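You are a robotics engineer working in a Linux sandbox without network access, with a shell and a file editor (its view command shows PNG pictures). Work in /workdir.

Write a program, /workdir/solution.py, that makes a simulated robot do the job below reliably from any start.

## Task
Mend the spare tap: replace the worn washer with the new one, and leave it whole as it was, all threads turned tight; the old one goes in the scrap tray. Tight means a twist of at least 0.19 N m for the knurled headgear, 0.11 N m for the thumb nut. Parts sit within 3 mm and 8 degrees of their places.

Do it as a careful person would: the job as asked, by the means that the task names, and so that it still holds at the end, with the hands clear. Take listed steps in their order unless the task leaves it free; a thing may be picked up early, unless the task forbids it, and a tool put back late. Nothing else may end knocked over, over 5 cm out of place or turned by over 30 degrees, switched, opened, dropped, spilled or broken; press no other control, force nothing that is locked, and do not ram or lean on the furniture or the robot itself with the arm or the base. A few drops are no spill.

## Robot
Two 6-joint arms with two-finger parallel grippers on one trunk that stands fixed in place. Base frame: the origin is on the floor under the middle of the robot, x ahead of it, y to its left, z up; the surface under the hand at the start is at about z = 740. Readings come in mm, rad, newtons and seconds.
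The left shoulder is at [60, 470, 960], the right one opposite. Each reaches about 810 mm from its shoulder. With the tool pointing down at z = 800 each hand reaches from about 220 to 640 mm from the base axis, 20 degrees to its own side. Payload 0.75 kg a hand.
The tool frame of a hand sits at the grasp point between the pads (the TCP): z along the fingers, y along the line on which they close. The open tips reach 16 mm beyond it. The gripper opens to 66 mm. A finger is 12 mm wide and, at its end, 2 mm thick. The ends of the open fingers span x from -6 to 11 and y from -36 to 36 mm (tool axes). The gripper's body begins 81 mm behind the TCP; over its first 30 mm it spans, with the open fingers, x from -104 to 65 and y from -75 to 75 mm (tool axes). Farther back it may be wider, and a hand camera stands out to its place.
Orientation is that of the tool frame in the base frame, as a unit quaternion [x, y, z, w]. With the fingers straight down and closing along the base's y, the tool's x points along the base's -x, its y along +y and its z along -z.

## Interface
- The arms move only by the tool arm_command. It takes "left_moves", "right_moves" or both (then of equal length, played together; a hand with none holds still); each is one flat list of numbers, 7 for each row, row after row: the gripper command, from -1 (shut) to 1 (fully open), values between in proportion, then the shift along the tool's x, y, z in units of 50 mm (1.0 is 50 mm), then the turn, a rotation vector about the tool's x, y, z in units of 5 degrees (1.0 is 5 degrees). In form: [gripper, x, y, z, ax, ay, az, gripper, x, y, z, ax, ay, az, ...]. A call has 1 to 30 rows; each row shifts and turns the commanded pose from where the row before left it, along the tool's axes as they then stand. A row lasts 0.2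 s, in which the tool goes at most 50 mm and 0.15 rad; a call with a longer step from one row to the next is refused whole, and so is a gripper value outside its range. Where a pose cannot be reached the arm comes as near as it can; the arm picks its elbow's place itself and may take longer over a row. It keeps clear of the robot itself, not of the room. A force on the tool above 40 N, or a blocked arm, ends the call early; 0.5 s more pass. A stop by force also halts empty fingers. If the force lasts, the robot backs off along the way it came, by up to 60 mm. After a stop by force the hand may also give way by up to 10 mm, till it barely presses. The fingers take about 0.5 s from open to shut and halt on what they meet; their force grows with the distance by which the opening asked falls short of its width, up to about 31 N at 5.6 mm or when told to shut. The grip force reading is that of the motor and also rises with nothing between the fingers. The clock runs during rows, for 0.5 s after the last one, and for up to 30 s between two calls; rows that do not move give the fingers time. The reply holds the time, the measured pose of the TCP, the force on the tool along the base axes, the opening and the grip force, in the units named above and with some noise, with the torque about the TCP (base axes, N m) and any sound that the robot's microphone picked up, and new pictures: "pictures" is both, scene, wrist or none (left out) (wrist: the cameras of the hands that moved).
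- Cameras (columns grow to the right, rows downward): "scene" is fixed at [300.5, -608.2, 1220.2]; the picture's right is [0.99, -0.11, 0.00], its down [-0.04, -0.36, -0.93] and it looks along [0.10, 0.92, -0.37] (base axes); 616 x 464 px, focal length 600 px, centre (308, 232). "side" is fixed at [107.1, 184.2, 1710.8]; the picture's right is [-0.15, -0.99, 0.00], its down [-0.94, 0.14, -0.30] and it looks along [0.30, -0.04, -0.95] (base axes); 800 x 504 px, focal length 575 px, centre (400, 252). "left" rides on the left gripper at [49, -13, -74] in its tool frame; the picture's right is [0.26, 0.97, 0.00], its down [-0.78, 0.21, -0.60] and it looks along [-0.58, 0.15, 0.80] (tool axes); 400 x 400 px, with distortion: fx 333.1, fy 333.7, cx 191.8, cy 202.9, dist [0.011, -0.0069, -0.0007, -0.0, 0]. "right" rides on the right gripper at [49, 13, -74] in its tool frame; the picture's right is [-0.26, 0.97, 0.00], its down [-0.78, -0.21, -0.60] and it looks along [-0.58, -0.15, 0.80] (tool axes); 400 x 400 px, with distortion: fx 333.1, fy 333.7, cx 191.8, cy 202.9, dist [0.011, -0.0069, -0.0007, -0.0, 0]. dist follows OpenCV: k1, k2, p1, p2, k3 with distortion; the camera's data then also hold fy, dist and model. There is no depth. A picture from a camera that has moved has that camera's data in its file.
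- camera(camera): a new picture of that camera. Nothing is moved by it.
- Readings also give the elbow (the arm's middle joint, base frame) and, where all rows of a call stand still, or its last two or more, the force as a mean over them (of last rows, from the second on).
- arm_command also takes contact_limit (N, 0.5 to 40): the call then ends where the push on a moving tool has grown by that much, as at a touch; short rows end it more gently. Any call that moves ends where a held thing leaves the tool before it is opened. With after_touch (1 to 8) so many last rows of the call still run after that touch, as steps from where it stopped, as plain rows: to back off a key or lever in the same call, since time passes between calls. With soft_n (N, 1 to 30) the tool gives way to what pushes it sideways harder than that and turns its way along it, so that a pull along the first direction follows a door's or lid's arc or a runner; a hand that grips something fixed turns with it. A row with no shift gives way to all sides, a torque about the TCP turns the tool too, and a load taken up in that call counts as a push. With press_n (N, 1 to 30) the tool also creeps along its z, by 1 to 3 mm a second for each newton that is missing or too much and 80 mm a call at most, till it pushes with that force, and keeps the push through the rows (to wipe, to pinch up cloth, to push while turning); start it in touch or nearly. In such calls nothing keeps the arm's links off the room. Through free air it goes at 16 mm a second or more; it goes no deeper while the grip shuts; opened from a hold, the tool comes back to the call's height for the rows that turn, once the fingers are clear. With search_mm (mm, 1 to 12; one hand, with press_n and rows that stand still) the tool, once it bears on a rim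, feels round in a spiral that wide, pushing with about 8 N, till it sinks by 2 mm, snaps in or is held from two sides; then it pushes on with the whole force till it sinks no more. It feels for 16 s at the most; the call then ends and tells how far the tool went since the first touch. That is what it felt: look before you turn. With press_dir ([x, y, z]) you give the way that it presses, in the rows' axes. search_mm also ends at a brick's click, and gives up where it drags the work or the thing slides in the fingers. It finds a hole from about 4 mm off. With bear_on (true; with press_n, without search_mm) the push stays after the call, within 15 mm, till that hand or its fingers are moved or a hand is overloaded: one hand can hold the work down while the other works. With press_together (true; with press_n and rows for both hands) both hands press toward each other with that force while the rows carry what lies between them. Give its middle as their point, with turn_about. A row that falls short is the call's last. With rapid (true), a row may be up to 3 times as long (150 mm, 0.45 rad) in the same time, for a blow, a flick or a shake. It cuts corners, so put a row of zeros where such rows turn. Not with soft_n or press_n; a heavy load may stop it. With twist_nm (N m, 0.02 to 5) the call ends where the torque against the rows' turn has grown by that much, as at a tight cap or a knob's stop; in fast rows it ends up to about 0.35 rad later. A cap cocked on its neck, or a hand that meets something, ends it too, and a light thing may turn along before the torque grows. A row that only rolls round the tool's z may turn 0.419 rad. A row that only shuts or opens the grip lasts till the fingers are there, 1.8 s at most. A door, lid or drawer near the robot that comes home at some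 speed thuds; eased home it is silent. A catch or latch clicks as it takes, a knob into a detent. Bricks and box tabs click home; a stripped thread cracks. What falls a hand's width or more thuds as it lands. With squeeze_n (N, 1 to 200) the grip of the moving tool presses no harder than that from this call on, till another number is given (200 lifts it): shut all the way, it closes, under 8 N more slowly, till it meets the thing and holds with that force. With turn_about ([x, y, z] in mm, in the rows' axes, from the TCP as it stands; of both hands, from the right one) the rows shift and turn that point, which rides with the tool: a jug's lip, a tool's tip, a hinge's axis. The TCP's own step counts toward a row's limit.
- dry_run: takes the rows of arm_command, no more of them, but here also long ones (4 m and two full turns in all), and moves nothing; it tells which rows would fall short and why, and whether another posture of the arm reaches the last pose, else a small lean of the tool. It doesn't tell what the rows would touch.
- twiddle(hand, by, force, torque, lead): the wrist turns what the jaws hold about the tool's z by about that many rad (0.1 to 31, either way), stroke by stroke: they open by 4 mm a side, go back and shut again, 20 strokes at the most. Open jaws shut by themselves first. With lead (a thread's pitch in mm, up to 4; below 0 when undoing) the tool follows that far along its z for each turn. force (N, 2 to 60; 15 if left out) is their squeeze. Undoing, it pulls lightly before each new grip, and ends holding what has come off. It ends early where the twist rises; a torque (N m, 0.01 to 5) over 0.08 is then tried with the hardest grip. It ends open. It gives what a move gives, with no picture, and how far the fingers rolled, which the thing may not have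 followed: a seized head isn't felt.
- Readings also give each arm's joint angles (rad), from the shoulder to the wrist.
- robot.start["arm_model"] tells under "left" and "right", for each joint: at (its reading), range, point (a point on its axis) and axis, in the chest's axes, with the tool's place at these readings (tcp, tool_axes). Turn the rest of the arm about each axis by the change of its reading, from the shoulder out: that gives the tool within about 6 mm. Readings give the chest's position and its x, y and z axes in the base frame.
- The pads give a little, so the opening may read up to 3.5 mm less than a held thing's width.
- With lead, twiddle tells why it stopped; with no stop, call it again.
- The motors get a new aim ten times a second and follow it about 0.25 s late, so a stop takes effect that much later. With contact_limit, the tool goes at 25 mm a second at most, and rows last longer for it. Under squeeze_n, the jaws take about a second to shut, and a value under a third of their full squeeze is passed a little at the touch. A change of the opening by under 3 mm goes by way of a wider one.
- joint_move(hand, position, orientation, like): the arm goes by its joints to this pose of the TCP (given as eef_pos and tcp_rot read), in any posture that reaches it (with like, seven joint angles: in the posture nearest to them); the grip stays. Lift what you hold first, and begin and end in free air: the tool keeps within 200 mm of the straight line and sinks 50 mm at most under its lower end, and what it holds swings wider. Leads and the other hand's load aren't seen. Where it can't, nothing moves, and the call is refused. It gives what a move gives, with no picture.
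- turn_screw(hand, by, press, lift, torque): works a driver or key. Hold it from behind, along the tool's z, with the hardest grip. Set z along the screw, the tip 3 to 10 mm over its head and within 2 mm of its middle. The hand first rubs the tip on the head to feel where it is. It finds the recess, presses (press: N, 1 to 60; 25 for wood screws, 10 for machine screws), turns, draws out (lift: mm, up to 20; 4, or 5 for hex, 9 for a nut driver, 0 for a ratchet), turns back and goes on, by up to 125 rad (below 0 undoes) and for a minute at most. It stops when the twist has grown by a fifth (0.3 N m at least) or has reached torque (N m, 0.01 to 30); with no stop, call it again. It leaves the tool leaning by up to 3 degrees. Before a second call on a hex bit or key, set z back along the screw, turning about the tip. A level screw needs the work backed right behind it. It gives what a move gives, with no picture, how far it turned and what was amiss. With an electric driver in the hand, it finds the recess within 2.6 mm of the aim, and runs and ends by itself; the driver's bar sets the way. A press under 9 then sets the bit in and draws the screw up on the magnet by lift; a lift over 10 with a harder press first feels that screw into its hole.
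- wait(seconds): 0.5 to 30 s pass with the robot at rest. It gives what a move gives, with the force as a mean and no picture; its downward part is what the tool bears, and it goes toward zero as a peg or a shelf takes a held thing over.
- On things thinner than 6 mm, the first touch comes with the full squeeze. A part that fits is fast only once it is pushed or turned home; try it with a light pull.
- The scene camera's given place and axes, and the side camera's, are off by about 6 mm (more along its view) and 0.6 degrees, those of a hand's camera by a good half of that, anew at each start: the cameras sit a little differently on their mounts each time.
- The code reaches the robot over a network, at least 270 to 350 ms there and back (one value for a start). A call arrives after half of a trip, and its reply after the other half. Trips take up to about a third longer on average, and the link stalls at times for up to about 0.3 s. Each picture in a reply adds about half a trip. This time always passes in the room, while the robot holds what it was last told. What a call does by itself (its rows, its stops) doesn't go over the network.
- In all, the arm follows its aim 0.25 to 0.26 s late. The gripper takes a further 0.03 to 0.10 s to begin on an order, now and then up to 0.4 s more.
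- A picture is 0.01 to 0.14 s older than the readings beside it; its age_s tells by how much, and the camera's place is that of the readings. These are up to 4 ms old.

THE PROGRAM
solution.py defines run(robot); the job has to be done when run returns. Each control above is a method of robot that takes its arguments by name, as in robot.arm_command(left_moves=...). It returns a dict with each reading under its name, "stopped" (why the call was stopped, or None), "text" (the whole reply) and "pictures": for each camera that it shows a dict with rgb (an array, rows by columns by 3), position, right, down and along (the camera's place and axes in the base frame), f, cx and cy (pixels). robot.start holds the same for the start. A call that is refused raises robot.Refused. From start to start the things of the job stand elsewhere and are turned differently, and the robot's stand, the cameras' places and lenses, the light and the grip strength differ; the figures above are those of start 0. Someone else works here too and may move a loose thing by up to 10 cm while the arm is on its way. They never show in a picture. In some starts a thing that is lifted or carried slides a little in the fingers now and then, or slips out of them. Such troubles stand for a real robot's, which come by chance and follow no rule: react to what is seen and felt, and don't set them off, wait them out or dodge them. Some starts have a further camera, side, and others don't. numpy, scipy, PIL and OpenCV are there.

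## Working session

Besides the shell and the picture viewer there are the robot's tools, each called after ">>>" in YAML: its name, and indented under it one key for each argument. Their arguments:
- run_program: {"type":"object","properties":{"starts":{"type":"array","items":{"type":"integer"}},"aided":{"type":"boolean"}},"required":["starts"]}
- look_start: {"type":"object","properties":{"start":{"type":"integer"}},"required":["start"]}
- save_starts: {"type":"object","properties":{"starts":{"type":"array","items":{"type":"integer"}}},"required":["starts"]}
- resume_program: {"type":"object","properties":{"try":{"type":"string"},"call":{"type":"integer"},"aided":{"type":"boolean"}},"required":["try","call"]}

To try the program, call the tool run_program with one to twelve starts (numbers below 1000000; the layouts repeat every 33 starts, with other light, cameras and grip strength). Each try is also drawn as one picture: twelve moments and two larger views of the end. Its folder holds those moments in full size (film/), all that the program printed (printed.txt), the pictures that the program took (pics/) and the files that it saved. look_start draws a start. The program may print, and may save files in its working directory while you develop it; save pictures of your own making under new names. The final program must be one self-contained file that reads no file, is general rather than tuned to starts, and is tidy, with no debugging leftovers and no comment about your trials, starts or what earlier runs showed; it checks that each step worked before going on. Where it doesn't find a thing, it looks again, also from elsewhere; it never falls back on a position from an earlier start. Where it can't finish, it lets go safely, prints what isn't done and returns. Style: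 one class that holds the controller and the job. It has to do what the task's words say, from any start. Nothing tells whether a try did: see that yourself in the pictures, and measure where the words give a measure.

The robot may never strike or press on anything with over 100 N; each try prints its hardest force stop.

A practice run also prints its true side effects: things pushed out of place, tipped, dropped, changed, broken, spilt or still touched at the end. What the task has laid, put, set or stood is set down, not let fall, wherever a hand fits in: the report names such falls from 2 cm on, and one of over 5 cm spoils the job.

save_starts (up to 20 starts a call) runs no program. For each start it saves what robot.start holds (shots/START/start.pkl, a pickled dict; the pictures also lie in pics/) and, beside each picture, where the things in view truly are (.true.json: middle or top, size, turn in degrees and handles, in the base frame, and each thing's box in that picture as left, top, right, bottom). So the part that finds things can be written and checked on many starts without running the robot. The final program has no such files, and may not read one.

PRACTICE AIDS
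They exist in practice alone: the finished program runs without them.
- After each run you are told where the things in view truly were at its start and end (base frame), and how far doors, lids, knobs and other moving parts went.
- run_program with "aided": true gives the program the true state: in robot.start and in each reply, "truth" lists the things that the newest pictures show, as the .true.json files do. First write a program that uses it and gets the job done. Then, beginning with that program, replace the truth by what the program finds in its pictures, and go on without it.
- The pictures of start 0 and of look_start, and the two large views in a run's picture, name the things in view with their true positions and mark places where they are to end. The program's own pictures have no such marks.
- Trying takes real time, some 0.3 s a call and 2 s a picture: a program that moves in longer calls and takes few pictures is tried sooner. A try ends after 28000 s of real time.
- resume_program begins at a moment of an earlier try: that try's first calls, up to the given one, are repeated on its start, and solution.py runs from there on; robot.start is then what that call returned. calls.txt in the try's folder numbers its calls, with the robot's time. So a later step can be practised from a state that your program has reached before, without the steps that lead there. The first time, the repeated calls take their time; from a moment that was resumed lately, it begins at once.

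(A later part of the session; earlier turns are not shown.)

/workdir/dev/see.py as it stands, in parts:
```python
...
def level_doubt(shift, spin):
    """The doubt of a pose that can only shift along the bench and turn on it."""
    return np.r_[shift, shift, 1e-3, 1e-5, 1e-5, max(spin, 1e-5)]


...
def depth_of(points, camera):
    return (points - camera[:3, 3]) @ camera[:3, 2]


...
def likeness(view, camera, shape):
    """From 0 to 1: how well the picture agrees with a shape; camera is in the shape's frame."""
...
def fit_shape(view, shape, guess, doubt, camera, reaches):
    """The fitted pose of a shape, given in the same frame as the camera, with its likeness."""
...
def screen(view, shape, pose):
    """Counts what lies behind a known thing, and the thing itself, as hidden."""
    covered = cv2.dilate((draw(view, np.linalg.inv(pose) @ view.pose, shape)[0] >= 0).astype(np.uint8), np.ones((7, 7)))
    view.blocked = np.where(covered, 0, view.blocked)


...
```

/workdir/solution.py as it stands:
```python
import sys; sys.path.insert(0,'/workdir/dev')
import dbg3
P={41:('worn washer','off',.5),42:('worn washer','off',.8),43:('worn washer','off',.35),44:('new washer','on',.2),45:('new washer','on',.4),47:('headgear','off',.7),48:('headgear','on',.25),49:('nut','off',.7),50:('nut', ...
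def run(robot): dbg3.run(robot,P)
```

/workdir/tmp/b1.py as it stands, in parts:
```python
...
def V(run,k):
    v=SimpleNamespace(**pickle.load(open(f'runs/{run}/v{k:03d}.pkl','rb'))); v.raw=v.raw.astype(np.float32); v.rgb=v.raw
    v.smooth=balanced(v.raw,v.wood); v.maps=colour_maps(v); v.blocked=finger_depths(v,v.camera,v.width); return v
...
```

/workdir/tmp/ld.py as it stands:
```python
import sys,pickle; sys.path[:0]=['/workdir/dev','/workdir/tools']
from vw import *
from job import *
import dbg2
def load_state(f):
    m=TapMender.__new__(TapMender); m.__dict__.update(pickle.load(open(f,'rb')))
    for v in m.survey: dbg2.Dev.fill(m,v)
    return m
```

```bash
cd /workdir && sed -n 440,880p dev/job.py
```

```text
                    return cost, pose
        raise Setback("a place is out of reach")

    def rolls(self, point):
        """The yaws that the tool can take at a point, each with its cost."""
        return [(3 * abs(roll), self.bearing(point) + roll) for roll in np.radians(np.arange(-150, 151, 15))]

    def free_place(self, name):
        """A bare piece of bench near the tap, with room to grip the held part again, and the tool's yaw to stand it there."""
        heights = self.heights(name)
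        room = 5 * ndimage.distance_transform_edt(heights == 0) - radius_of("handle")
        reach = apart(self.cells, self.arm.points[1])
        costs = 0.2 * apart(self.cells, self.tap()[:3, 3]) + (35 - room).clip(0) + (reach - 470).clip(0) + (300 - reach).clip(0)
        costs[(room < 10) | (reach > 620)] = np.inf
        options = []
        while len(options) < 20 and np.isfinite(costs.min()):
            cell = np.unravel_index(costs.argmin(), costs.shape)
            place, rolls = self.cells[cell], self.rolls(self.cells[cell])
            with suppress(Setback):
                later = self.roomiest([(cost, self.gripping(name, place, yaw)) for cost, yaw in rolls], heights, OPEN)[0]
                choices = [(costs[cell] + later + cost, self.carrying(place, yaw)) for cost, yaw in rolls]
                options.append((*self.roomiest(choices, heights, PARTS[name].opening), place))
            costs[apart(self.cells, place) < 25] = np.inf
        if not options:
            raise Setback("there is no room on the bench")
        _, pose, place = min(options, key=lambda option: option[0])
        return place, yaw_of(pose)

    # ---- handling

    def gripping(self, name, place, yaw, lean=0.0):
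        """The tool pose that grips a part whose foot is at a place, as deep as the fingertips have room."""
        size = PARTS[name]
        lowest = size.thread.lowest if size.thread and name in self.mounted else FINGERTIP + 1 + 3 * abs(lean)
        pads = np.r_[place[:2], max(place[2] + size.hold, BENCH + lowest) - 10]
        return downward(pads, yaw) @ frame(axes=turn([0, -lean, 0])) @ frame([-size.ahead, 0, -10])

    def carrying(self, place, yaw, steepest=STEEPEST):
        """The tool pose that stands the held part at a place, as nearly upright as the hand's lean allows."""
        tool = np.linalg.inv(self.in_hand)
        lean = np.arccos(np.clip(-tool[2, 2], -1, 1))
        if lean > steepest:
            tool = resting(self.held, np.cross(UP, tool[:3, 2]) * (lean - steepest) / np.sin(lean)) @ tool
        return upright(place, yaw - yaw_of(tool)) @ tool

    def close_on(self, name, pose):
        self.set_grip(0)
        if abs(self.arm.width - PARTS[name].width) > 4:
            self.set_grip(PARTS[name].opening)
            raise Setback(f"the fingers missed the {name}")
        self.held, self.in_hand, self.held_width = name, np.linalg.inv(self.tool()) @ pose, self.arm.width

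    def wanted_lean(self, name):
        """Parts are gripped from straight above, but the worn washer with the tool leaning out if the tray is far off."""
        far = apart(self.places.get("tray", self.tap())[:3, 3], self.arm.points[1]) if name == "worn washer" else 0
        return np.radians(np.clip((far - 465) / 3.5, 0, 30))

    def top_grasps(self, name):
        """The grasps of a standing part, each with its cost."""
        pose = self.places[name]
        for cost, yaw in self.rolls(pose[:3, 3]):
            if name == "handle":
                yaw += wrap(yaw_of(pose) - yaw, np.pi / 2)
            for lean in np.radians(np.arange(-20, 51, 10)):
                extra = abs(lean - self.wanted_lean(name)) * (30 if "washer" in name else 230)
                yield cost + extra, self.gripping(name, pose[:3, 3], yaw, lean)

    def side_grasps(self, name):
        """The grasps across a fallen part; the more they lean towards its top, the better it can be stood up."""
        pose, pads = self.places[name], UP * (PARTS[name].hold - 10)
        for cost, yaw, sign in ((0, yaw_of(pose), -1), (10, yaw_of(pose) + np.pi, 1)):
            for lean in np.linspace(0, STEEPEST, 6):
                yield cost + 100 * (STEEPEST - lean), self.gripping(name, carry(pose, pads) - pads, yaw, sign * lean)

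    def best_grasp(self, name):
        choices = self.side_grasps(name) if lying(self.places[name]) else self.top_grasps(name)
        return self.roomiest(choices, self.heights(name), PARTS[name].opening)[1]

    def approach(self, name):
        """Opens the hand over a loose part, looking for it anew on the way; returns the grasp in the part's frame."""
        self.set_grip(OPEN)
        if name not in self.places:
            self.search(name)
        for _ in range(5):
            expected, grasp = self.places[name], self.best_grasp(name)
            self.travel(grasp @ frame([15, 0, -65]))
            if self.stayed(name, self.look()):
                change = wrap(yaw_of(self.places[name]) - yaw_of(expected), np.pi / 2) * shows_turn(name, expected)
                self.places[name] = upright(self.places[name][:3, 3], change) @ frame(axes=expected[:3, :3])
                return np.linalg.inv(expected) @ grasp
        raise Setback(f"the {name} is not where it was seen")

    def fetch(self, name):
        """Picks a loose part up; puts it back if it slides in the fingers as it is lifted."""
        relative = self.approach(name)
        self.set_grip(PARTS[name].opening)
        self.settle(raised(self.places[name] @ relative, height_of(name) + FINGERTIP + 6 - PARTS[name].hold), 1.5, 3, 3)
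        self.move(self.places[name] @ relative, 80)
        view = self.look()
        doubt = level_doubt(3, 0.1 * shows_turn(name, self.places[name]))
        seen = fit_shape(view, SHAPES[name], self.places[name], doubt, view.pose, (12, 6, 3, 2))
        if seen.score < 0.5:
            raise Setback(f"the {name} is not between the fingers")
        self.settle(seen.pose @ relative, 0.8, 1.5, 4)
        self.close_on(name, seen.pose)
        closed = self.look()
        pose = fit_shape(closed, SHAPES[name], seen.pose, doubt / 2, closed.pose, (5, 3, 2)).pose
        if name == "headgear" and not lying(pose):
            scores = square_scores(view, seen.pose[:3, 3]) + square_scores(closed, pose[:3, 3])
            pose = upright(pose[:3, 3], SQUARE_TURNS[scores.argmax()])
        self.in_hand = gripped = np.linalg.inv(self.tool()) @ pose
        with suppress(Setback):
            self.move(raised(self.tool(), 25), 80)
        if self.held:
            self.look_at_load()
            if lying(pose) or self.held_width > PARTS[name].width - 4 and self.in_hand[2, 3] < gripped[2, 3] + 7:
                del self.places[name]
                return
            self.let_down(pose[:3, 3], yaw_of(self.tool()))
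        raise Setback(f"the {name} slipped in the fingers")

    def let_down(self, place, yaw):
        """Lowers the held part until it stands at a place just below it, and lets go of it."""
        name, pose = self.held, self.carrying(place, yaw)
        if self.miss(pose)[2] < -12:
            self.move(raised(pose, 9), 60, free=False)
        if self.sink(raised(pose, -2)) > 20:
            raise Setback(f"something is in the way of the {name}")
        standing = self.tool() @ self.in_hand
        self.places[name] = upright(np.r_[standing[:2, 3], place[2]], yaw_of(standing))
        self.set_grip(PARTS[name].opening)
        self.move(raised(self.tool(), 30), 80)

    def stand(self, place, yaw):
        self.travel(self.carrying(place + UP * 35, yaw))
        self.let_down(place, yaw)

    def look_past(self, place, yaw):
        """A picture, past the held part and on its way, of the place where it is to stand."""
        pose = self.carrying(place, yaw, self.wanted_lean(self.held) + 0.1)
        asides = [at_height(pose @ frame([45, side, -140]), max(self.clear_height(), 170)) for side in (-80, 50)]
        here = self.tool()[:3, 3]
        self.travel(min(asides, key=lambda aside: (self.joints_for(aside) is None, apart(aside[:3, 3], here))))
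        view = self.look_at_load()
        screen(view, self.tap_shape(), self.tap())
        return view

    def stand_on_bench(self):
        for _ in range(5):
            place, yaw = self.free_place(self.held)
            view = self.look_past(place, yaw)
            pixels = project(view, self.cells[apart(self.cells, place) < radius_of(self.held) + 10])
            pixels = pixels[inside(view, pixels) & np.isinf(sample(view.blocked, pixels, 0))]
            if (sample(view.maps["wood"], pixels) < 0.3).sum() < 8:
                return self.stand(place, yaw)
            self.cluttered.append(place)
        raise Setback("there is no room on the bench")

    def stand_on(self, base, level):
        """Stands the held part on the middle of a loose thing, after a look at whether that is still there."""
        if base not in self.places:
            self.search(base)
        for _ in range(5):
            if lying(self.places[base]):
                self.stand_on_bench()
                self.fetch(base)
                raise Setback(f"the {base} had fallen over")
            place = self.places[base][:3, 3] + UP * level
            choices = [(cost, self.carrying(place, yaw)) for cost, yaw in self.rolls(place)]
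            yaw = yaw_of(self.roomiest(choices, self.heights(base), PARTS[self.held].opening)[1])
            if self.stayed(base, self.look_past(place, yaw)):
                return self.stand(self.places[base][:3, 3] + UP * level, yaw)
        raise Setback(f"the {base} is not where it was seen")

    def set_aside(self):
        """The flat handle goes on top of the nut, where the fingers can reach down past it."""
        if self.held == "handle":
            self.stand_on("nut", height_of("nut"))
        else:
            self.stand_on_bench()

    def scrap(self):
        """Stands the worn washer in the scrap tray and sees that it is there."""
        self.stand_on("tray", 4)
        middle = self.places["tray"][:3, 3]
        above = self.gripping("worn washer", middle, self.bearing(middle), self.wanted_lean("worn washer"))
        self.travel(at_height(above @ frame([25, 0, -120]), 175))
        view = self.look()
        tray = draw(view, np.linalg.inv(self.places["tray"]) @ view.pose, SHAPES["tray"])[0] >= 0
        if view.maps["green"][tray].sum() < 100:
            del self.places["worn washer"]
            raise Setback("the worn washer is not in the tray")

    # ---- work on the tap

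    def facing(self, roll=0.0):
        return self.bearing(self.tap()[:3, 3]) + roll

    def inspect(self, name):
        """Looks at a part on the tap from above; returns its sighting."""
        size, shape = PARTS[name], SHAPES["spindle" if name == "headgear" else name]
        self.travel(downward(self.on_axis(self.clear_height()), self.facing(-0.5)) @ frame([12, 0, 0]))
        view = self.look()
        self.recentre(view)
        if "washer" in name:
            seat = self.on_axis(size.seat)
            hole = project(view, seat + lathe((3, 0)))
            return SimpleNamespace(pose=upright(seat), score=sample(view.maps[shape[0][0]], hole).mean(), rise=0)
        doubt = np.r_[0.4, 0.4, 4, 1e-5, 1e-5, 0.15 if name == "handle" else 1e-5]
        starts = [upright(self.on_axis(size.seat + rise), yaw_of(rest)) for rise in (0, 6, 12) for rest in rests(name)[0]]
        start = max(starts, key=lambda pose: likeness(view, np.linalg.inv(pose) @ view.pose, shape))
        seen = fit_shape(view, shape, start, doubt, view.pose, (8, 4, 2))
        seen.rise = seen.pose[2, 3] - BENCH - size.seat
        return seen

    def square_yaw(self):
        """The turn of the spindle's square on the tap, from three sides."""
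        scores = 0
        for roll in (-1.1, -0.5, 0.1):
            self.travel(downward(self.on_axis(168), self.facing(roll)))
            scores += square_scores(self.look(), self.on_axis(PARTS["headgear"].seat))
        return SQUARE_TURNS[scores.argmax()]

    def reach_for(self, name, foot, yaw):
        """Comes down on a part of the tap with open fingers."""
        grasp = self.gripping(name, self.on_axis(foot), yaw, self.wanted_lean(name))
        self.set_grip(PARTS[name].opening)
        self.travel(at_height(grasp, self.clear_height()))
        self.settle(raised(grasp, 25), 1.2, 3, 3)
        self.move(grasp, 80)
        self.settle(grasp, 0.8, 1.5, 4)

    def roll_back(self, name, roll):
        """Lets go of a threaded part and rolls the wrist to an angle, with the fingers around it."""
        self.set_grip(PARTS[name].opening)
        tool = self.tool()
        if apart(tool[:3, 3], self.on_axis(0)) > 4.5:
            self.settle(downward(self.on_axis(tool[2, 3] - BENCH), yaw_of(tool)), 2, 3, 3)
        self.roll(roll - self.arm.joints[5])

    def regrip(self, name, foot, roll):
        self.roll_back(name, roll)
        grasp = self.gripping(name, self.on_axis(foot), self.facing(roll))
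        self.settle(downward(grasp[:3, 3], yaw_of(self.tool())), 1.0, 1.8, 3)
        self.close_on(name, upright(self.on_axis(foot), yaw_of(self.tool())))

    def comes_up(self):
        """Pulls lightly; True if the held part follows."""
        before = self.tool()
        for height in (7.5, 9.5, 11.5):
            self.trim(raised(before, height), free=False)
            if self.tool()[2, 3] > before[2, 3] + 3.5:
                return True
        self.drive(self.arm.joints.copy(), free=False)
        return False

    def unscrew(self, name, rise):
        size, thread = PARTS[name], PARTS[name].thread
        self.reach_for(name, size.seat + rise, self.facing(-STROKE / 2))
        for _ in range(2 * int(thread.length / thread.pitch * 2 * np.pi / STROKE) + 4):
            self.regrip(name, size.seat + min(rise, thread.length), -STROKE / 2)
            if rise >= thread.length and self.comes_up():
                return
            self.roll(STROKE)
            rise += thread.pitch * STROKE / (2 * np.pi)
        raise Setback(f"the {name} does not come undone")

    def take_from_tap(self, name):
        size, seen = PARTS[name], self.inspect(name)
        if seen.score < 0.3:
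            raise Setback(f"the {name} is not seen on the tap")
        if size.thread:
            self.unscrew(name, seen.rise if seen.rise > 1.5 else 0)
        else:
            yaw = self.facing()
            if name == "handle":
                self.handle_yaw = yaw_of(seen.pose)
                yaw += wrap(self.handle_yaw - yaw, np.pi / 2)
            self.reach_for(name, size.seat, yaw)
            self.close_on(name, upright(self.on_axis(size.seat), yaw_of(seen.pose)))
        self.draw_out()
        self.mounted.remove(name)

    def draw_out(self):
        """Lifts the held part straight up until it is free of the tap."""
        yaw, foot = yaw_of(self.tool()), (self.tool() @ self.in_hand)[2, 3] - BENCH
        top = PARTS[self.held].entry + 10
        for height in np.linspace(foot, top, int(max(top - foot, 0) / 14) + 2)[1:]:
            pose = self.carrying(self.on_axis(height), yaw)
            self.move(pose, 50)
            if np.hypot(*self.miss(pose)[:2]) > 2:
                self.trim(pose)
            if self.miss(pose)[2] > 12:
                raise Setback(f"the {self.held} sticks")

    def goes_on(self, yaw, offset):
        """Lowers the held part on to the tap; True if it gets down to its seat, or catches on its thread."""
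        size = PARTS[self.held]
        end = size.seat + (size.thread.length if size.thread else 0)
        self.settle(self.carrying(self.on_axis(size.entry + 7) + offset, yaw), across=1)
        if self.sink(self.carrying(self.on_axis(end - 5) + offset, yaw)) > 12:
            return False
        if size.thread:
            self.roll(-STROKE / 2 - self.arm.joints[5], twist_nm=0.15)
        return not (size.thread and self.comes_up())

    def offer(self, name):
        """Brings the held part on to the tap, trying places around the middle if it does not go on at once."""
        yaw = self.facing({"nut": STROKE / 2, "headgear": STROKE / 2 - 0.8}.get(name, 0))
        if name in ("handle", "headgear"):
            yaw += wrap(self.handle_yaw - yaw_of(self.carrying(np.zeros(3), yaw) @ self.in_hand), np.pi / 2)
        self.travel(self.carrying(self.on_axis(PARTS[name].entry + 22), yaw))
        self.recentre(self.look_at_load())
        if not self.grip_is_deep():
            raise Setback(f"the {name} has slid too far in the fingers")
        for offset in ((0, 0), (1.2, 0), (-1.2, 0), (0, 1), (0, -1), (2.4, 0), (-2.4, 0)):
            if self.goes_on(yaw, turn(UP * yaw) @ np.r_[offset, 0]):
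                return
            self.draw_out()
            self.roll(wrap(yaw - self.facing()) - self.arm.joints[5])
        raise Setback(f"the {name} does not go on")

    def tighten(self, name):
        """Turns on in small steps until the twist, less the wrist's own friction, is well above what is asked."""
        size = PARTS[name]
        self.roll_back(name, 1.5)
        idle = []
        for _ in range(4):
            self.roll(-0.05)
            idle.append(self.arm.torque)
        self.regrip(name, size.seat, self.arm.joints[5] - 0.05)
        start, twists = self.tool()[:3, 3], [0]
        for _ in range(14):
            self.roll(-0.06)
            twists.append(self.arm.torque - np.mean(idle[1:]))
            if min(twists[-2:]) > 1.6 * size.thread.tight or apart(self.tool()[:3, 3], start) > 2:
                break
        return np.convolve(twists, [0.5, 0.5]).max() > 1.2 * size.thread.tight

    def screw_home(self, name, rise):
        """Long quick strokes at first; towards the end slow ones, each short enough for one call with its twist stop."""
        size, thread = PARTS[name], PARTS[name].thread
        for _ in range(int(thread.length / thread.pitch * 2 * np.pi / STROKE) + 10):
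            stroke, step = (STROKE, 0.41) if rise > 1.5 * thread.pitch else (3.4, 0.12)
            self.regrip(name, size.seat + max(rise, 0), stroke / 2)
            free = self.roll(-stroke, step, twist_nm=0.15) and apart(self.tool()[:3, 3], self.on_axis(0)) < 5
            rise -= thread.pitch * (stroke / 2 - self.arm.joints[5]) / (2 * np.pi)
            if (not free or rise < -thread.pitch) and self.tighten(name):
                return
        raise Setback(f"the {name} does not come tight")

    def put_on(self, name):
        size = PARTS[name]
        if self.held:
            self.set_aside()
        if name in self.mounted:
            self.take_off(name)
        if name == "handle":
            self.handle_yaw = self.square_yaw()
        self.fetch(name)
        if not self.grip_is_deep() or -self.in_hand[2, 2] < np.cos(0.6 if "washer" in name else 0.1):
            raise Setback(f"the {name} needs a better grip")
        self.offer(name)
        self.mounted.append(name)
        if size.thread:
            self.screw_home(name, size.thread.length - 0.8 * size.thread.pitch)
        self.set_grip(size.opening)
        self.move(raised(self.tool(), 20), 60)
        seen = self.inspect(name)
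        if seen.score < 0.3 or abs(seen.rise) > 4:
            raise Setback(f"the {name} is not seated")

    def take_off(self, name):
        if name in self.mounted:
            self.take_from_tap(name)
        if name == "worn washer":
            if not self.held:
                self.fetch(name)
            self.scrap()
        elif self.held:
            self.set_aside()
        else:
            self.search(name)

    # ---- the job

    def back_off(self):
        """Lets go of what is part of the tap, and lifts the hand clear."""
        if self.held and self.held not in self.mounted:
            self.look_at_load()
        elif self.arm.grip == -1:
            self.set_grip(PARTS[self.held].opening if self.held else 50)
        self.move(at_height(self.tool(), max(self.clear_height(), self.tool()[2, 3] - BENCH)), 80)

    def recover(self, name):
        """Gets the hand clear after a setback, and looks whether a part that has left the fingers is on the tap."""
        self.upset |= name is not None
        self.back_off()
        if name and not self.held and name not in self.places:
            self.mounted = [other for other in self.mounted if other != name] + [name]
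            if self.inspect(name).score < 0.3:
                self.mounted.remove(name)

    def persist(self, step, name=None):
        for attempt in range(8):
            try:
                if attempt:
                    self.recover(name)
                return step(name) if name else step()
            except (Setback, np.linalg.LinAlgError) as trouble:
                print(f"Setback: {trouble}.")
        raise Setback("a step keeps failing")

    def empty_hand(self):
        self.back_off()
        if self.held:
            self.stand_on_bench()

    def withdraw(self):
        with suppress(Setback):
            self.persist(self.empty_hand)
        with suppress(Setback):
            self.set_grip(OPEN)
            self.travel(downward(self.arm.points[1] + [290, -150, 100], 0))

    def mend(self):
        steps = [("finding the tap", self.get_bearings, None)]
        steps += [(f"taking off the {name}", self.take_off, name) for name in reversed(self.mounted)]
        steps += [(f"fitting the {name}", self.put_on, name) for name in ["new washer"] + self.mounted[1:]]
        try:
            while steps:
                self.persist(*steps[0][1:])
                steps.pop(0)
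            print("The tap is mended.")
        except Setback as trouble:
            print(f"Stopped because {trouble}. Not done: {', '.join(step[0] for step in steps)}.")
        self.withdraw()


def run(robot):
    TapMender(robot).mend()
```

```bash
cd /workdir && cat dev/dbg2.py dev/dbg3.py tools/ev.sh tools/lg.sh; ls; ls runs | tail -5
```

```text
import sys, pickle, os, time, traceback, importlib
from job import *
import job, see
np.set_printoptions(precision=2, suppress=True, linewidth=220)
TN={'nut':'thumb nut','handle':'cross handle','bell':'bell cover','headgear':'knurled headgear','worn washer':'worn washer','new washer':'new washer','tray':'scrap tray'}
QUIET={'top_grasps','side_grasps','wanted_lean','read_arm','forward','inverse','true_tool','tool','tap','on_axis','bearing','joints_for','call','take_in','rows_to','still','play','drive','miss','clear_height','placed','tap_shape','sight_tap','sight_fingers','sweep','grip_is_deep','calibrate','heights','roomiest','rolls','gripping','carrying','facing','persist','look','move','trim','travel'}
def short(a,s=None):
    if isinstance(a,np.ndarray) and a.shape==(4,4):
        o=s.tap()[:3,3] if s is not None and hasattr(s,'tap_guess') else 0
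        return f"<{a[:3,3]-o} y{np.degrees(yaw_of(a)):.0f} l{np.degrees(a[:2,2])}>"
    if isinstance(a,SimpleNamespace):
        if hasattr(a,'smooth'): return f'view{getattr(a,"k","")}'
        return '{'+' '.join(f'{k}={short(v,s)}' for k,v in vars(a).items() if k not in('fit','edges','errors'))+'}'
    if isinstance(a,(float,np.floating)): return f'{a:.2f}'
    if isinstance(a,np.ndarray) and a.size>12: return f'arr{a.shape}'
    return str(a)[:90]
class Dev(TapMender):
    def __init__(s,robot,state=None):
        s.f=open('log.txt','w'); s.n=0; s.k=0; s.depth=0; s.t0=robot.start.get('truth'); s.tr=s.t0; s.true_tap=None
        for t in s.t0 or []:
            if t['name']=='bell cover': s.true_tap=np.r_[t['centre'][:2],740]
        if state:
            d=pickle.load(open(state,'rb')); s.__dict__.update(d); s.robot=robot; s.depth=0; s.upset=getattr(s,'upset',False)
            for v in s.survey: s.fill(v)
        else: super().__init__(robot)
        for fn in ('fit_shape',):
            def w(*a,_f=getattr(see,fn),**k):
                r=_f(*a,**k); s.last_fit=(a[1],r,a[4]); 
                if hasattr(a[0],'k'): s.overlay(a[0],a[1],r,a[4])
                return r
            setattr(job,fn,w)
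    def fill(s,v):
        v.raw=(v.raw if hasattr(v,'raw') else v.smooth).astype(np.float32); s.wood=getattr(s,'wood',WOOD); s.placed(v)
    def overlay(s,v,shape,r,camera):
        k=2; im=cv2.resize(v.smooth,None,fx=k,fy=k,interpolation=cv2.INTER_CUBIC).clip(0,255).astype(np.uint8); cam=np.linalg.inv(r.pose)@camera
        for h in draw(v,cam,shape)[1].values(): cv2.polylines(im,[np.rint(((project(v,h,cam)+.5)*k-.5)*16).astype(np.int32)],True,(0,255,255),1,cv2.LINE_AA,4)
        if r.fit:
            for p in r.fit.edges[:,3:5]: cv2.circle(im,tuple(np.rint((p+.5)*k-.5).astype(int)),1,(255,0,255),-1)
        cv2.putText(im,f'{v.k} {r.score:.2f}',(5,25),0,0.9,(255,255,255),2); cv2.imwrite(f'o{v.k:03d}.jpg',im[...,::-1])
    def say(s,*a): print(f'[{s.n} {s.now["clock"]:.0f}s]' if hasattr(s,'now') else '','  '*s.depth,*a,file=s.f,flush=True)
    def st(s):
        r=s.now; a=s.arm; sd=a.side
        return f"{short(s.tool(),s)} j5 {a.joints[5]:.2f} F{np.array(r.get(sd+'_mean force',r[sd+'_wrist_force']))} Mz {a.torque} w {a.width}"
    def call(s,name,**k):
        r=super().call(name,**k); s.n+=1
        if r.get('truth'): s.tr=r['truth']
        ex={a:b for a,b in r.items() if a not in ('text','pictures','truth','clock','taken','chest position','chest axes') and not a.startswith(('left_','right_')) and 'allow a turn' not in a and 'stops so' not in a and b is not None}
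        if ex: s.say('!!',name,ex)
        return r
    def drive(s,joints,*a,**k):
        A=s.arm; rec=dict(n=s.n,q0=A.joints.copy(),aim0=A.aim.copy(),goal=joints.copy(),held=s.held,args=(a,k),side=A.side)
        r=super().drive(joints,*a,**k); rec.update(q1=A.joints.copy(),aim1=A.aim.copy(),ok=r)
        with open('drives.pkl','ab') as f: pickle.dump(rec,f)
        return r
    def move(s,pose,*a,**k):
        r=super().move(pose,*a,**k); m=s.miss(pose); s.say('· move',m[:3],np.degrees(m[3:]),s.st()); return r
    def trim(s,pose,*a,**k):
        r=super().trim(pose,*a,**k); m=s.miss(pose); s.say('· trim',m[:3],np.degrees(m[3:]),s.st()); return r
    def true_parts(s):
        if s.true_tap is None: return ''
        R=turn(UP*(s.bearing(s.tap()[:3,3])-s.bearing(s.true_tap)))[:2,:2]
        return ' | '.join(f"{n} {(R@(np.array(t['centre'][:2])-s.true_tap[:2])).round(1)} z{t['foot_top_z'][0]-740:.1f} y{t['yaw']} t{t['tilt']}" for n in TN for t in s.tr if t['name']==TN[n] and (n==s.held or n==getattr(s,'topic',None)))
    def look(s):
        v=super().look(); s.k+=1; v.k=s.k
        d={k:x for k,x in vars(v).items() if k not in('smooth','maps','blocked')}
        d.update(raw=v.raw.astype(np.float16),wood=s.wood,tool=s.tool(),tap=s.tap(),tr=s.tr,true_tap=s.true_tap,held=s.held,in_hand=s.in_hand,places=dict(s.places),mounted=list(s.mounted))
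        pickle.dump(d,open(f'v{s.k:03d}.pkl','wb')); s.say('· look',s.k,s.true_parts()); return v
    def mark(s,name):
        d={k:v for k,v in s.__dict__.items() if k not in('robot','f','last_fit','tap_sights','finger_sights')}
        d['now']={k:v for k,v in s.now.items() if k!='pictures'}
        d['survey']=[SimpleNamespace(**{k:(x.astype(np.float16) if k=='raw' else x) for k,x in vars(v).items() if k not in('smooth','maps','blocked')}) for v in s.survey]
        pickle.dump(d,open(f'state_{s.n}.pkl','wb')); s.say('MARK',name,s.n)
def wrapped(name,f):
    def g(s,*a,**k):
        if name in('take_off','put_on','withdraw'): s.mark(f'{name} {a}')
        if a and isinstance(a[0],str) and a[0] in TN: s.topic=a[0]
        t=time.process_time(); s.say('>',name,*[short(x,s) for x in a],*[f'{q}={short(x,s)}' for q,x in k.items()]); s.depth+=1
        try:
            r=f(s,*a,**k)
        except Setback as e:
            s.depth-=1; s.say('X',name,e)
            if name in('take_off','put_on') and s.true_tap is not None: s.topic=a[0]; s.look()
            raise
        s.depth-=1
        ex=''
        if name=='close_on':
            ih=s.in_hand; ex=f"in_hand {ih[:3,3]} tilt {np.degrees(ih[:2,2])} part {short(s.tool()@ih,s)} w {s.arm.width} "
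        if name=='look_at_load': ex=f'in_hand {s.in_hand[:3,3]}'
        if name=='recentre': ex=f'tap {s.tap()[:2,3]}'
        if name in('study_tap','find_tap','get_bearings'): E=s.arm.errors; ex=f"rms {s.calibrate():.2f} {len(s.tap_sights)} {len(s.finger_sights)} {np.degrees(E[:5])} {E[5:9]} {np.degrees(E[9:12])} tap {s.tap()[:2,3]} {np.degrees(yaw_of(s.tap())):.1f}"
        if name in('roll','set_grip'): ex=s.st()
        if r is not None or ex: s.say('<',name,'' if r is None else short(r,s),ex)
        return r
    return g
for name,f in list(vars(TapMender).items()):
    if callable(f) and not isinstance(f,staticmethod) and not name.startswith('_') and name not in QUIET: setattr(Dev,name,wrapped(name,f))
def run(robot,state=None):
    e=Dev(robot,state)
    try: e.mend()
    except Exception: e.say(traceback.format_exc()); print(traceback.format_exc()[-600:])
    print('calls',e.n,'looks',e.k,'clock',e.now['clock'])
from dbg2 import *
class Drop(Dev):
    plan=None; extra=True
    def play(s,rows,**o):
        if s.plan and s.held==s.plan[0] and getattr(s,'phase',None)==s.plan[1] and len(rows)>=8 and s.tool()[2,3]>850 and np.abs(np.array(rows)[:,1:3]).sum()>1.0:
            rows=[r.copy() for r in rows]; i=max(2,int((len(rows)-3)*s.plan[2]))
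            for r in rows[i:i+2]: r[0]=min(1,(PARTS[s.held].width+9)/33-1)
            rows+=s.still(4); s.say('INJECT',s.plan); s.plan=None
        return super().play(rows,**o)
    def take_off(s,name):
        s.phase='off'; r=super().take_off(name)
        if name=='worn washer' and s.extra:
            s.extra=False; keep=list(s.survey); s.say('EXTRA',s.k+1)
            for reach,height in SWEEPS[:2]: list(s.sweep(reach,height,s.bearing(s.tap()[:3,3])+np.array([0,0.28,-0.28,-0.56,0.56])))
            s.survey=keep; s.say('EXTRAEND',s.k)
        return r
    def put_on(s,name):
        s.phase='on'; return super().put_on(name)
def run(robot,plans={},extra=True):
    e=Drop(robot); e.plan=plans.get(int(os.getcwd().split('start')[-1])); e.extra=extra
    try: e.mend()
    except Exception: e.say(traceback.format_exc()); print(traceback.format_exc()[-600:])
    print('calls',e.n,'looks',e.k,'clock',e.now['clock'])
#!/bin/bash
for d in "$@"; do echo -n "$(basename $d): "; grep -E "> offer|< goes_on|X (take_off|put_on|get_bear|withdraw)|> search|!!|Traceback" $d/log.txt | grep -v "torque grew" | sed -E 's/.*> offer (new )?/|/; s/.*goes_on True.*/T/; s/.*goes_on False.*/f/; s/^\[([0-9]+).*> search (.*)/search@\1(\2)/; s/^\[([0-9]+).*X [a-z_]+ (.*)/X@\1(\2)/; s/^\[([0-9]+).*!!(.{60}).*/!!@\1\2/' | tr '\n' ' '; tail -1 $d/printed.txt; done
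#!/bin/bash
# lg.sh run from_call to_call [extra exclude pattern]
awk -v a=$2 -v b=$3 '{n=substr($1,2)+0; if(n>=a&&n<=b)print}' runs/$1/log.txt | grep -vE "> (set_grip|settle|roll|close_on|has_slid|spot|comes_up|sink|free_place|best_grasp)|wanted_lean|< set_grip|MARK${4:+|$4}" | sed -E 's/ +/ /g; s/\[ /[/g; s/ \]/]/g; s/ F\[/ F[/; s/ j5 / j/; s/^\[([0-9]+) [0-9]+s\]/\1/' | sed -E 's/ l\[[^]]*\]> j/> j/; s/\] \[[^]]*\] </] </; s/· //' | cut -c1-150
dev
pics
runs
shots
solution.py
start0
tmp
tools
048_start49
048_start50
048_start51
048_start52
048_start53
```

```bash
cd /workdir && cat > tools/build.sh <<'EOF'
#!/bin/bash
# assembles the self-contained solution
cd /workdir
{ cat dev/geo.py; printf '\n\n# ---- what things look like\n\n'; sed '1,3d' dev/see.py; printf '\n\n# ---- the robot and the job\n\n'; sed '1,3d' dev/job.py; } > solution.py
python -c "import ast;ast.parse(open('/workdir/solution.py').read())" && wc -l solution.py
EOF
chmod +x tools/build.sh; head -5 dev/see.py dev/job.py; tools/build.sh; tools/ev.sh runs/048*
```

```text
==> dev/see.py <==
from geo import *


def lathe(*profile):
    """Points of a convex turned body, given as (radius, height) pairs."""

==> dev/job.py <==
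from see import *


def hand_points(opening):
    """Points on the open fingers, the gripper's body, its camera and the wrist, in the tool's frame."""
1410 solution.py
048_start41: [204 495s]            !! arm_command {'heard': 'thud'} X@204(the worn washer slipped in the fingers) search@210(worn washer) |washer T |headgear T X@393(the bell needs a better grip) search@412(bell) search@418(bell) search@424(bell) search@430(bell) search@436(bell) X@439(the bell is not where it was seen) search@445(bell) search@451(bell) search@457(bell) search@463(bell) search@469(bell) X@472(the bell is not where it was seen) search@478(bell) search@484(bell) search@490(bell) search@496(bell) search@502(bell) X@505(the bell is not where it was seen) search@511(bell) search@517(bell) search@523(bell) search@529(bell) search@535(bell) X@538(the bell is not where it was seen) search@544(bell) search@550(bell) search@556(bell) search@562(bell) search@568(bell) X@571(the bell is not where it was seen) search@577(bell) search@583(bell) search@589(bell) search@595(bell) search@601(bell) X@604(the bell is not where it was seen) search@610(bell) search@616(bell) search@622(bell) search@628(bell) search@634(bell) X@637(the bell is not where it was seen) calls 641 looks 140 clock 1748.8
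048_start42: search@33(new washer) [223 523s]            !! arm_command {'heard': 'thud'} X@223(the worn washer slipped in the fingers) search@229(worn washer) |washer T |headgear T |bell T |handle T |nut T calls 578 looks 83 clock 1321.2
048_start43: [207 494s]            !! arm_command {'heard': 'thud'} X@207(the worn washer slipped in the fingers) search@213(worn washer) |washer T |headgear T |bell T |handle f f f f f f f X@546(the handle does not go on) |handle f f f f f f f X@660(the handle does not go on) X@708(the handle needs a better grip) search@737(handle) X@754(the handle needs a better grip) search@784(handle) X@811(the handle needs a better grip) |handle T |nut T calls 956 looks 140 clock 2142.0
048_start44: |washer [256 593s]        !! arm_command {'heard': 'thud'} X@256(the new washer slipped in the fingers) search@262(new washer) search@276(new washer) search@292(new washer) search@308(new washer) X@320(a place is out of reach) X@323(a place is out of reach) X@326(a place is out of reach) X@329(a place is out of reach) X@332(a place is out of reach) X@335(a place is out of reach) X@338(a place is out of reach) calls 342 looks 73 clock 794.8
048_start45: |washer [257 575s]        !! arm_command {'heard': 'thud'} X@257(the new washer slipped in the fingers) search@263(new washer) X@288(the new washer needs a better grip) |washer T |headgear T |bell T |handle T |nut T calls 588 looks 89 clock 1314.1
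048_start47: [208 505s]            !! arm_command {'heard': 'thud'} X@208(the headgear slipped in the fingers) search@213(headgear) |washer T X@315(the headgear needs a better grip) X@354(the headgear needs a better grip) X@391(the headgear needs a better grip) X@427(the headgear needs a better grip) X@459(the headgear needs a better grip) X@492(the headgear needs a better grip) X@526(the headgear needs a better grip) X@559(the headgear needs a better grip) calls 577 looks 110 clock 1371.7
048_start48: |washer T |headgear [308 677s]        !! arm_command {'heard': 'thud'} X@308(the headgear slipped in the fingers) search@315(headgear) |headgear T |bell T |handle T |nut T calls 570 looks 77 clock 1266.2
048_start49: [90 222s]            !! arm_command {'heard': 'thud'} X@90(the nut slipped in the fingers) search@95(nut) |washer T |headgear T |bell T X@429(the handle needs a better grip) !!@466 arm_command {'stopped': 'stopped in row 5 (left hand): the  X@466(the arm was stopped on its way) !!@487 arm_command {'stopped': 'stopped in row 5 (left hand): the  X@487(the arm was stopped on its way) !!@508 arm_command {'stopped': 'stopped in row 6 (left hand): the  X@508(the arm was stopped on its way) !!@530 arm_command {'stopped': 'stopped in row 5 (left hand): the  X@530(the arm was stopped on its way) !!@552 arm_command {'stopped': 'stopped in row 5 (left hand): the  X@552(the arm was stopped on its way) !!@573 arm_command {'stopped': 'stopped in row 6 (left hand): the  X@573(the arm was stopped on its way) !!@595 arm_command {'stopped': 'stopped in row 6 (left hand): the  X@595(the arm was stopped on its way) calls 599 looks 106 clock 1347.7
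048_start50: search@33(new washer) |washer T |headgear T |bell T |handle T |nut [465 1070s]        !! arm_command {'heard': 'thud'} X@465(the nut slipped in the fingers) search@471(nut) |nut T calls 569 looks 85 clock 1319.8
048_start51: X@116(the handle slipped in the fingers) search@121(handle) |washer T |headgear T |bell f T X@445(the handle needs a better grip) |handle T |nut T calls 597 looks 84 clock 1382.1
048_start52: [131 309s]            !! arm_command {'heard': 'thud'} X@131(the bell slipped in the fingers) search@136(bell) X@166(the bell is nowhere to be seen) search@170(bell) X@200(the bell is nowhere to be seen) search@204(bell) X@235(the bell is nowhere to be seen) search@239(bell) Setback: the bell is nowhere to be seen.
048_start53: |washer [260 598s]        !! arm_command {'heard': 'thud'} X@260(the new washer slipped in the fingers) search@266(new washer) X@285(the new washer needs a better grip) !!@313 arm_command {'left hand out of reach, approached as far as  X@313(the arm was stopped on its way) !!@323 arm_command {'left hand out of reach, approached as far as  X@323(the arm was stopped on its way) !!@335 arm_command {'left hand out of reach, approached as far as  X@335(the arm was stopped on its way) !!@346 arm_command {'left hand out of reach, approached as far as  X@346(the arm was stopped on its way) !!@357 arm_command {'left hand out of reach, approached as far as  X@357(the arm was stopped on its way) !!@367 arm_command {'left hand out of reach, approached as far as  X@367(the arm was stopped on its way) calls 372 looks 64 clock 841.2
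```

```bash
cd /workdir && tools/lg.sh 048_start41 330 470 "trim|move" | head -150
```

```text
334 < sink 5.54 
335 < roll True <[0.44 -0.48 99.14] y159> j-2.61 F[-1.9 2.8 2.2] Mz 0.15 w 37.4
339 < comes_up False 
339 < goes_on True 
339 > screw_home headgear 4.40
339 > regrip headgear 74.40 2.62
341 < roll True <[0.85 -1.58 100.84] y98> j2.61 F[2.8 -2.9 -1.3] Mz -0.12 w 52.5
344 < close_on in_hand [1.47 -0.11 23.71] tilt [-0.43 0.21] part <[0. 0. 74.4] y98 l[0. 0.]> w 37.4 
345 < roll True <[-1.25 0.43 96.53] y159> j-2.61 F[3.2 -4.8 -0.4] Mz 0.15 w 37.4
345 > regrip headgear 72.74 1.70
347 < roll True <[-1.41 0.85 97.42] y45> j1.69 F[-0.1 0. -2.5] Mz -0.12 w 52.5
349 < close_on in_hand [0.14 0.06 24.74] tilt [-0.26 -0.04] part <[0. 0. 72.74] y45 l[-0. -0.]> w 37.4 
350 < roll True <[-0.26 -0.02 96.67] y-150> j-1.70 F[-0.8 0. -0.3] Mz 0.11 w 37.4
350 > regrip headgear 71.65 1.70
352 < roll True <[-0.64 0.71 97.06] y45> j1.69 F[0. 0.6 -1.4] Mz -0.05 w 52.5
356 < close_on in_hand [0.9 -0.12 25.97] tilt [-0.52 -0.02] part <[-0. 0. 71.65] y45 l[-0. -0.]> w 37.1 
357 < roll True <[-0.95 -0.56 96.6] y-149> j-1.69 F[1.1 -0.8 -0.6] Mz 0.19 w 37.1
357 > regrip headgear 70.57 1.70
359 < roll True <[-1.8 0.46 97.29] y44> j1.68 F[-0.9 1.2 -1.3] Mz -0.17 w 52.1
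361 < close_on in_hand [0.58 0.2 26.29] tilt [-0.68 -0.2] part <[0. 0. 70.57] y44 l[-0. -0.]> w 37.4 
362 !! arm_command {'stopped': 'stopped in row 23 (left hand): the torque grew by the amount asked; the commanded pose is now the measured one', 'stop
362 < roll False <[-0.45 -0.51 96.45] y-105> j-0.92 F[1.6 -1.2 -0.4] Mz -0.34 w 37.4
362 > tighten headgear
364 < roll True <[-0.85 -0.7 96.53] y33> j1.49 F[-0.5 0.8 0.6] Mz -0.12 w 52.1
365 < roll True <[-0.87 -1.11 96.52] y31> j1.46 F[1.6 -2.7 -0.3] Mz 0.06 w 52.1
366 < roll True <[-0.05 -1.23 96.56] y29> j1.41 F[0.7 -0.5 -0.2] Mz 0.1 w 52.1
367 < roll True <[-0.47 -1.21 96.54] y26> j1.36 F[2.1 -2.7 0.6] Mz 0.09 w 52.1
368 < roll True <[-1.41 0.33 96.62] y23> j1.31 F[-3.4 4.6 -1.4] Mz 0.1 w 52.1
368 > regrip headgear 70 1.26
370 < roll True <[-0.41 -0.01 96.87] y20> j1.26 F[-1.7 1.7 -0.9] Mz 0.1 w 52.1
371 < close_on in_hand [-0.31 0.02 26.95] tilt [-0.59 0.16] part <[0. 0. 70.] y20 l[-0. 0.]> w 37.4 
372 < roll True <[-0.43 -0.26 96.92] y17> j1.22 F[0.2 -2.6 0.] Mz 0.4 w 37.1
373 < roll True <[-0.32 -0.18 96.94] y14> j1.16 F[1. -1.8 1.2] Mz 0.41 w 36.8
374 < roll True <[-0.03 -0.19 96.95] y10> j1.09 F[0.1 -1.9 1.8] Mz 0.46 w 36.8
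374 < tighten True 
376 > inspect headgear
379 look 56 headgear [0. 0.] z70.0 y-93.0 t0
379 > recentre view56
379 < recentre tap [345.6 107.65]
379 < inspect {pose=<[-0.07 -0.04 68.7] y-0 l[0. 0.]> score=0.47 rise=-1.30} 
379 > put_on bell
379 > fetch bell
379 > approach bell
380 < best_grasp <[10.01 -112.73 20.2] y17 l[9.52 2.89]> 
383 look 57 bell [11. -112.7] z0.0 y-156.0 t0
383 > stayed bell view57
383 < spot {pose=<[9.45 -112.47 -0.] y-0 l[-0. 0.]> score=0.90} 
383 < stayed True 
383 < approach <[-345.57 -107.41 -719.8] y83 l[1.17 9.88]> 
389 look 58 bell [11. -112.7] z0.0 y-156.0 t0
390 < close_on in_hand [4.92 1.11 18.22] tilt [-9.89 -0.08] part <[9.17 -112.36 -0.] y-66 l[0. 0.]> w 46.9 
391 look 59 bell [11. -112.7] z0.0 y-156.0 t0
392 > look_at_load
393 look 60 bell [10. -111.8] z20.0 y-156.0 t0
393 < look_at_load view60 in_hand [4.67 0.34 18.27]
393 X put_on the bell needs a better grip
394 look 61 bell [10. -111.8] z20.0 y-156.0 t0
394 > recover bell
394 > back_off
394 > look_at_load
395 look 62 bell [10. -111.8] z21.0 y-156.0 t0
395 < look_at_load view62 in_hand [4.67 0.34 18.27]
396 > put_on bell
396 > set_aside
396 > stand_on_bench
396 < free_place (array([260., 20., 740.]), np.float64(2.7742542772502237)) 
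396 > look_past [260. 20. 740.] 2.77
398 > look_at_load
399 look 63 bell [-49.9 -155.4] z164.0 y-13.0 t4
399 < look_at_load view63 in_hand [4.67 0.34 18.27]
399 < look_past view63 
399 > stand [260. 20. 740.] 2.77
401 > let_down [260. 20. 740.] 2.77
405 < sink 2.23 
407 > fetch bell
407 > approach bell
408 < best_grasp <[-85.28 -87.36 20.2] y159 l[-9.29 3.56]> 
412 look 64 bell [-84.7 -87.3] z0.0 y-13.0 t0
412 > stayed bell view64
412 < spot {pose=<[-339.41 -128.61 0.] y-0 l[0. 0.]> score=0.00} 
412 > search bell
415 look 65 bell [-84.7 -87.3] z0.0 y-13.0 t0
415 < spot {pose=<[-85.37 -86.09 0.] y-0 l[-0. -0.]> score=0.77} 
415 < stayed False 
415 < best_grasp <[-85.59 -86.01 20.2] y159 l[-9.29 3.56]> 
418 look 66 bell [-84.7 -87.3] z0.0 y-13.0 t0
418 > stayed bell view66
418 < spot {pose=<[-305.16 -130.09 0.] y-0 l[0. 0.]> score=0.00} 
418 > search bell
421 look 67 bell [-84.7 -87.3] z0.0 y-13.0 t0
421 < spot {pose=<[-85.26 -85.87 0.] y-0 l[-0. -0.]> score=0.75} 
421 < stayed False 
421 < best_grasp <[-85.47 -85.78 20.2] y159 l[-9.29 3.55]> 
424 look 68 bell [-84.7 -87.3] z0.0 y-13.0 t0
424 > stayed bell view68
424 < spot {pose=<[-311.18 -140.47 0.] y-0 l[0. 0.]> score=0.00} 
424 > search bell
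427 look 69 bell [-84.7 -87.3] z0.0 y-13.0 t0
427 < spot {pose=<[-85.18 -85.91 0.] y-0 l[-0. -0.]> score=0.77} 
427 < stayed False 
427 < best_grasp <[-85.4 -85.82 20.2] y159 l[-9.29 3.55]> 
430 look 70 bell [-84.7 -87.3] z0.0 y-13.0 t0
430 > stayed bell view70
430 < spot {pose=<[-312.83 -104.07 0.] y-0 l[0. 0.]> score=0.00} 
430 > search bell
433 look 71 bell [-84.7 -87.3] z0.0 y-13.0 t0
433 < spot {pose=<[-85.19 -85.99 0.] y-0 l[-0. -0.]> score=0.75} 
433 < stayed False 
433 < best_grasp <[-85.41 -85.9 20.2] y159 l[-9.29 3.55]> 
436 look 72 bell [-84.7 -87.3] z0.0 y-13.0 t0
436 > stayed bell view72
436 < spot {pose=<[-309.77 -144. 0.] y-0 l[0. 0.]> score=0.00} 
436 > search bell
439 look 73 bell [-84.7 -87.3] z0.0 y-13.0 t0
439 < spot {pose=<[-85.28 -86.02 0.] y-0 l[-0. -0.]> score=0.78} 
439 < stayed False 
439 X approach the bell is not where it was seen
439 X fetch the bell is not where it was seen
439 X put_on the bell is not where it was seen
440 look 74 bell [-84.7 -87.3] z0.0 y-13.0 t0
440 > recover bell
440 > back_off
441 > put_on bell
441 > fetch bell
441 > approach bell
442 < best_grasp <[-85.49 -85.94 20.2] y159 l[-9.29 3.56]> 
445 look 75 bell [-84.7 -87.3] z0.0 y-13.0 t0
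445 > stayed bell view75
445 < spot {pose=<[-341.82 -148.58 0.] y-0 l[0. 0.]> score=0.00} 
445 > search bell
448 look 76 bell [-84.7 -87.3] z0.0 y-13.0 t0
448 < spot {pose=<[-85.38 -86.08 0.] y-0 l[-0. -0.]> score=0.76} 
448 < stayed False 
448 < best_grasp <[-85.6 -86. 20.2] y159 l[-9.29 3.56]> 
451 look 77 bell [-84.7 -87.3] z0.0 y-13.0 t0
451 > stayed bell view77
451 < spot {pose=<[-309.61 -104.48 0.] y-0 l[0. 0.]> score=0.00} 
451 > search bell
454 look 78 bell [-84.7 -87.3] z0.0 y-13.0 t0
454 < spot {pose=<[-85.08 -86.02 0.] y-0 l[-0. -0.]> score=0.76} 
454 < stayed False 
454 < best_grasp <[-85.3 -85.94 20.2] y159 l[-9.29 3.55]> 
457 look 79 bell [-84.7 -87.3] z0.0 y-13.0 t0
457 > stayed bell view79
457 < spot {pose=<[-309.65 -159.17 0.] y-0 l[0. 0.]> score=0.00} 
457 > search bell
460 look 80 bell [-84.7 -87.3] z0.0 y-13.0 t0
460 < spot {pose=<[-85.27 -85.86 0.] y-0 l[-0. -0.]> score=0.75} 
460 < stayed False 
460 < best_grasp <[-85.49 -85.77 20.2] y159 l[-9.29 3.55]> 
```

```bash
cd /workdir && cat tmp/show.py tmp/b1.py; python tmp/show.py 3 1.2 048_start41:57,64,65
```

```text
import sys; sys.path.insert(0,'/workdir/tools')
from vw import *
ims=[]
cols=int(sys.argv[1]); k=float(sys.argv[2])
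for a in sys.argv[3:]:
    run,ks=a.split(':')
    for n in ks.split(','):
        v=view(run,int(n)); im=cv2.resize(v.rgb,None,fx=k,fy=k,interpolation=cv2.INTER_CUBIC).clip(0,255).astype(np.uint8)
        cv2.putText(im,f'{run[-7:]} {n}',(3,14),0,0.5,(255,255,255),1); ims.append(im)
tile(ims,cols)
import sys,time; sys.path.insert(0,'/workdir/tmp')
from ld import *
def V(run,k):
    v=SimpleNamespace(**pickle.load(open(f'runs/{run}/v{k:03d}.pkl','rb'))); v.raw=v.raw.astype(np.float32); v.rgb=v.raw
    v.smooth=balanced(v.raw,v.wood); v.maps=colour_maps(v); v.blocked=finger_depths(v,v.camera,v.width); return v
if __name__=='__main__':
  ims=[]
  for k in (78,79):
    v=V('047_start40',k); print(v.wood)
    ims+=[v.smooth,np.dstack([v.maps['red'],v.maps['pale'],v.maps['blue']])*255]
    print([(round(s.score,2),s.pose[:2,3].round()) for s in locate(v,SHAPES['bell'],rests('bell')[0])])
    g=upright(v.tap[:3,3]+[-30.4,133.9,0]); print(slide(v,SHAPES['bell'],g)[0],fit_shape(v,SHAPES['bell'],g,level_doubt(5,0),v.pose,(6,3,2)).score)
  tile(ims,4)
```

View /workdir/tmp/a.png

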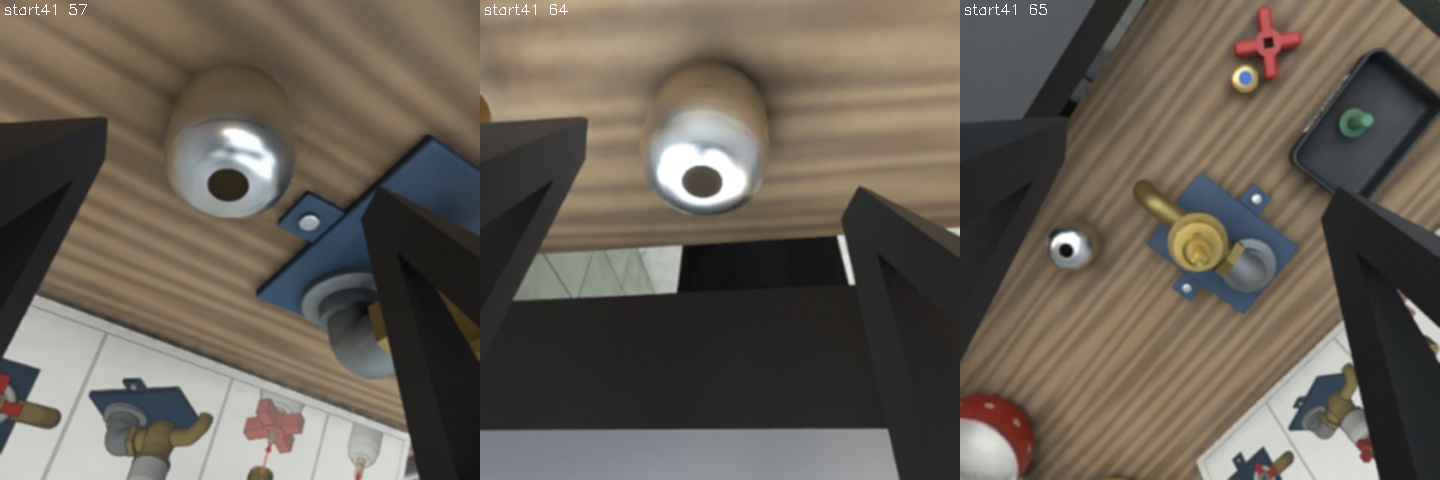

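```bash
cd /workdir && cat tmp/ld.py && cat > tmp/c1.py <<'EOF'
import sys; sys.path.insert(0,'/workdir/tmp')
from b1 import *
v=V('048_start41',64)
g=v.places['bell']
print(fit_shape(v,SHAPES['bell'],g,level_doubt(5,0),v.pose,(10,6,3,2)).score)
stack = [(None, points + UP * PARTS[name].seat) for name in v.mounted for _, points in SHAPES[name]]
shape=SHAPES['body']+stack
cam=np.linalg.inv(v.tap)@v.pose
print([round(depth_of(p,cam).min()) for _,p in shape])
screen(v,shape,v.tap); print((v.blocked==0).mean())
print(fit_shape(v,SHAPES['bell'],g,level_doubt(5,0),v.pose,(10,6,3,2)).score)
for o,p in v.places.items():
    print(o,p[:3,3],likeness(v,np.linalg.inv(p)@v.pose,SHAPES[o]))
EOF
python tmp/c1.py
```

```text
import sys,pickle; sys.path[:0]=['/workdir/dev','/workdir/tools']
from vw import *
from job import *
import dbg2
def load_state(f):
    m=TapMender.__new__(TapMender); m.__dict__.update(pickle.load(open(f,'rb')))
    for v in m.survey: dbg2.Dev.fill(m,v)
    return m
0.0
[34, 70, 39, 8, 16, 88, 82, 56, 58, 41, 34, 48, 30, 21, 14, 9]
0.00418125
0.0
tray [397.37 271.39 740.  ] 0.0
nut [295.71 240.61 740.  ] 0.0
handle [295.28 241.15 756.5 ] 0.0
worn washer [396.99 271.44 744.  ] 0.0
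bell [260.53  20.2  740.  ] 0.7517230163266125
```

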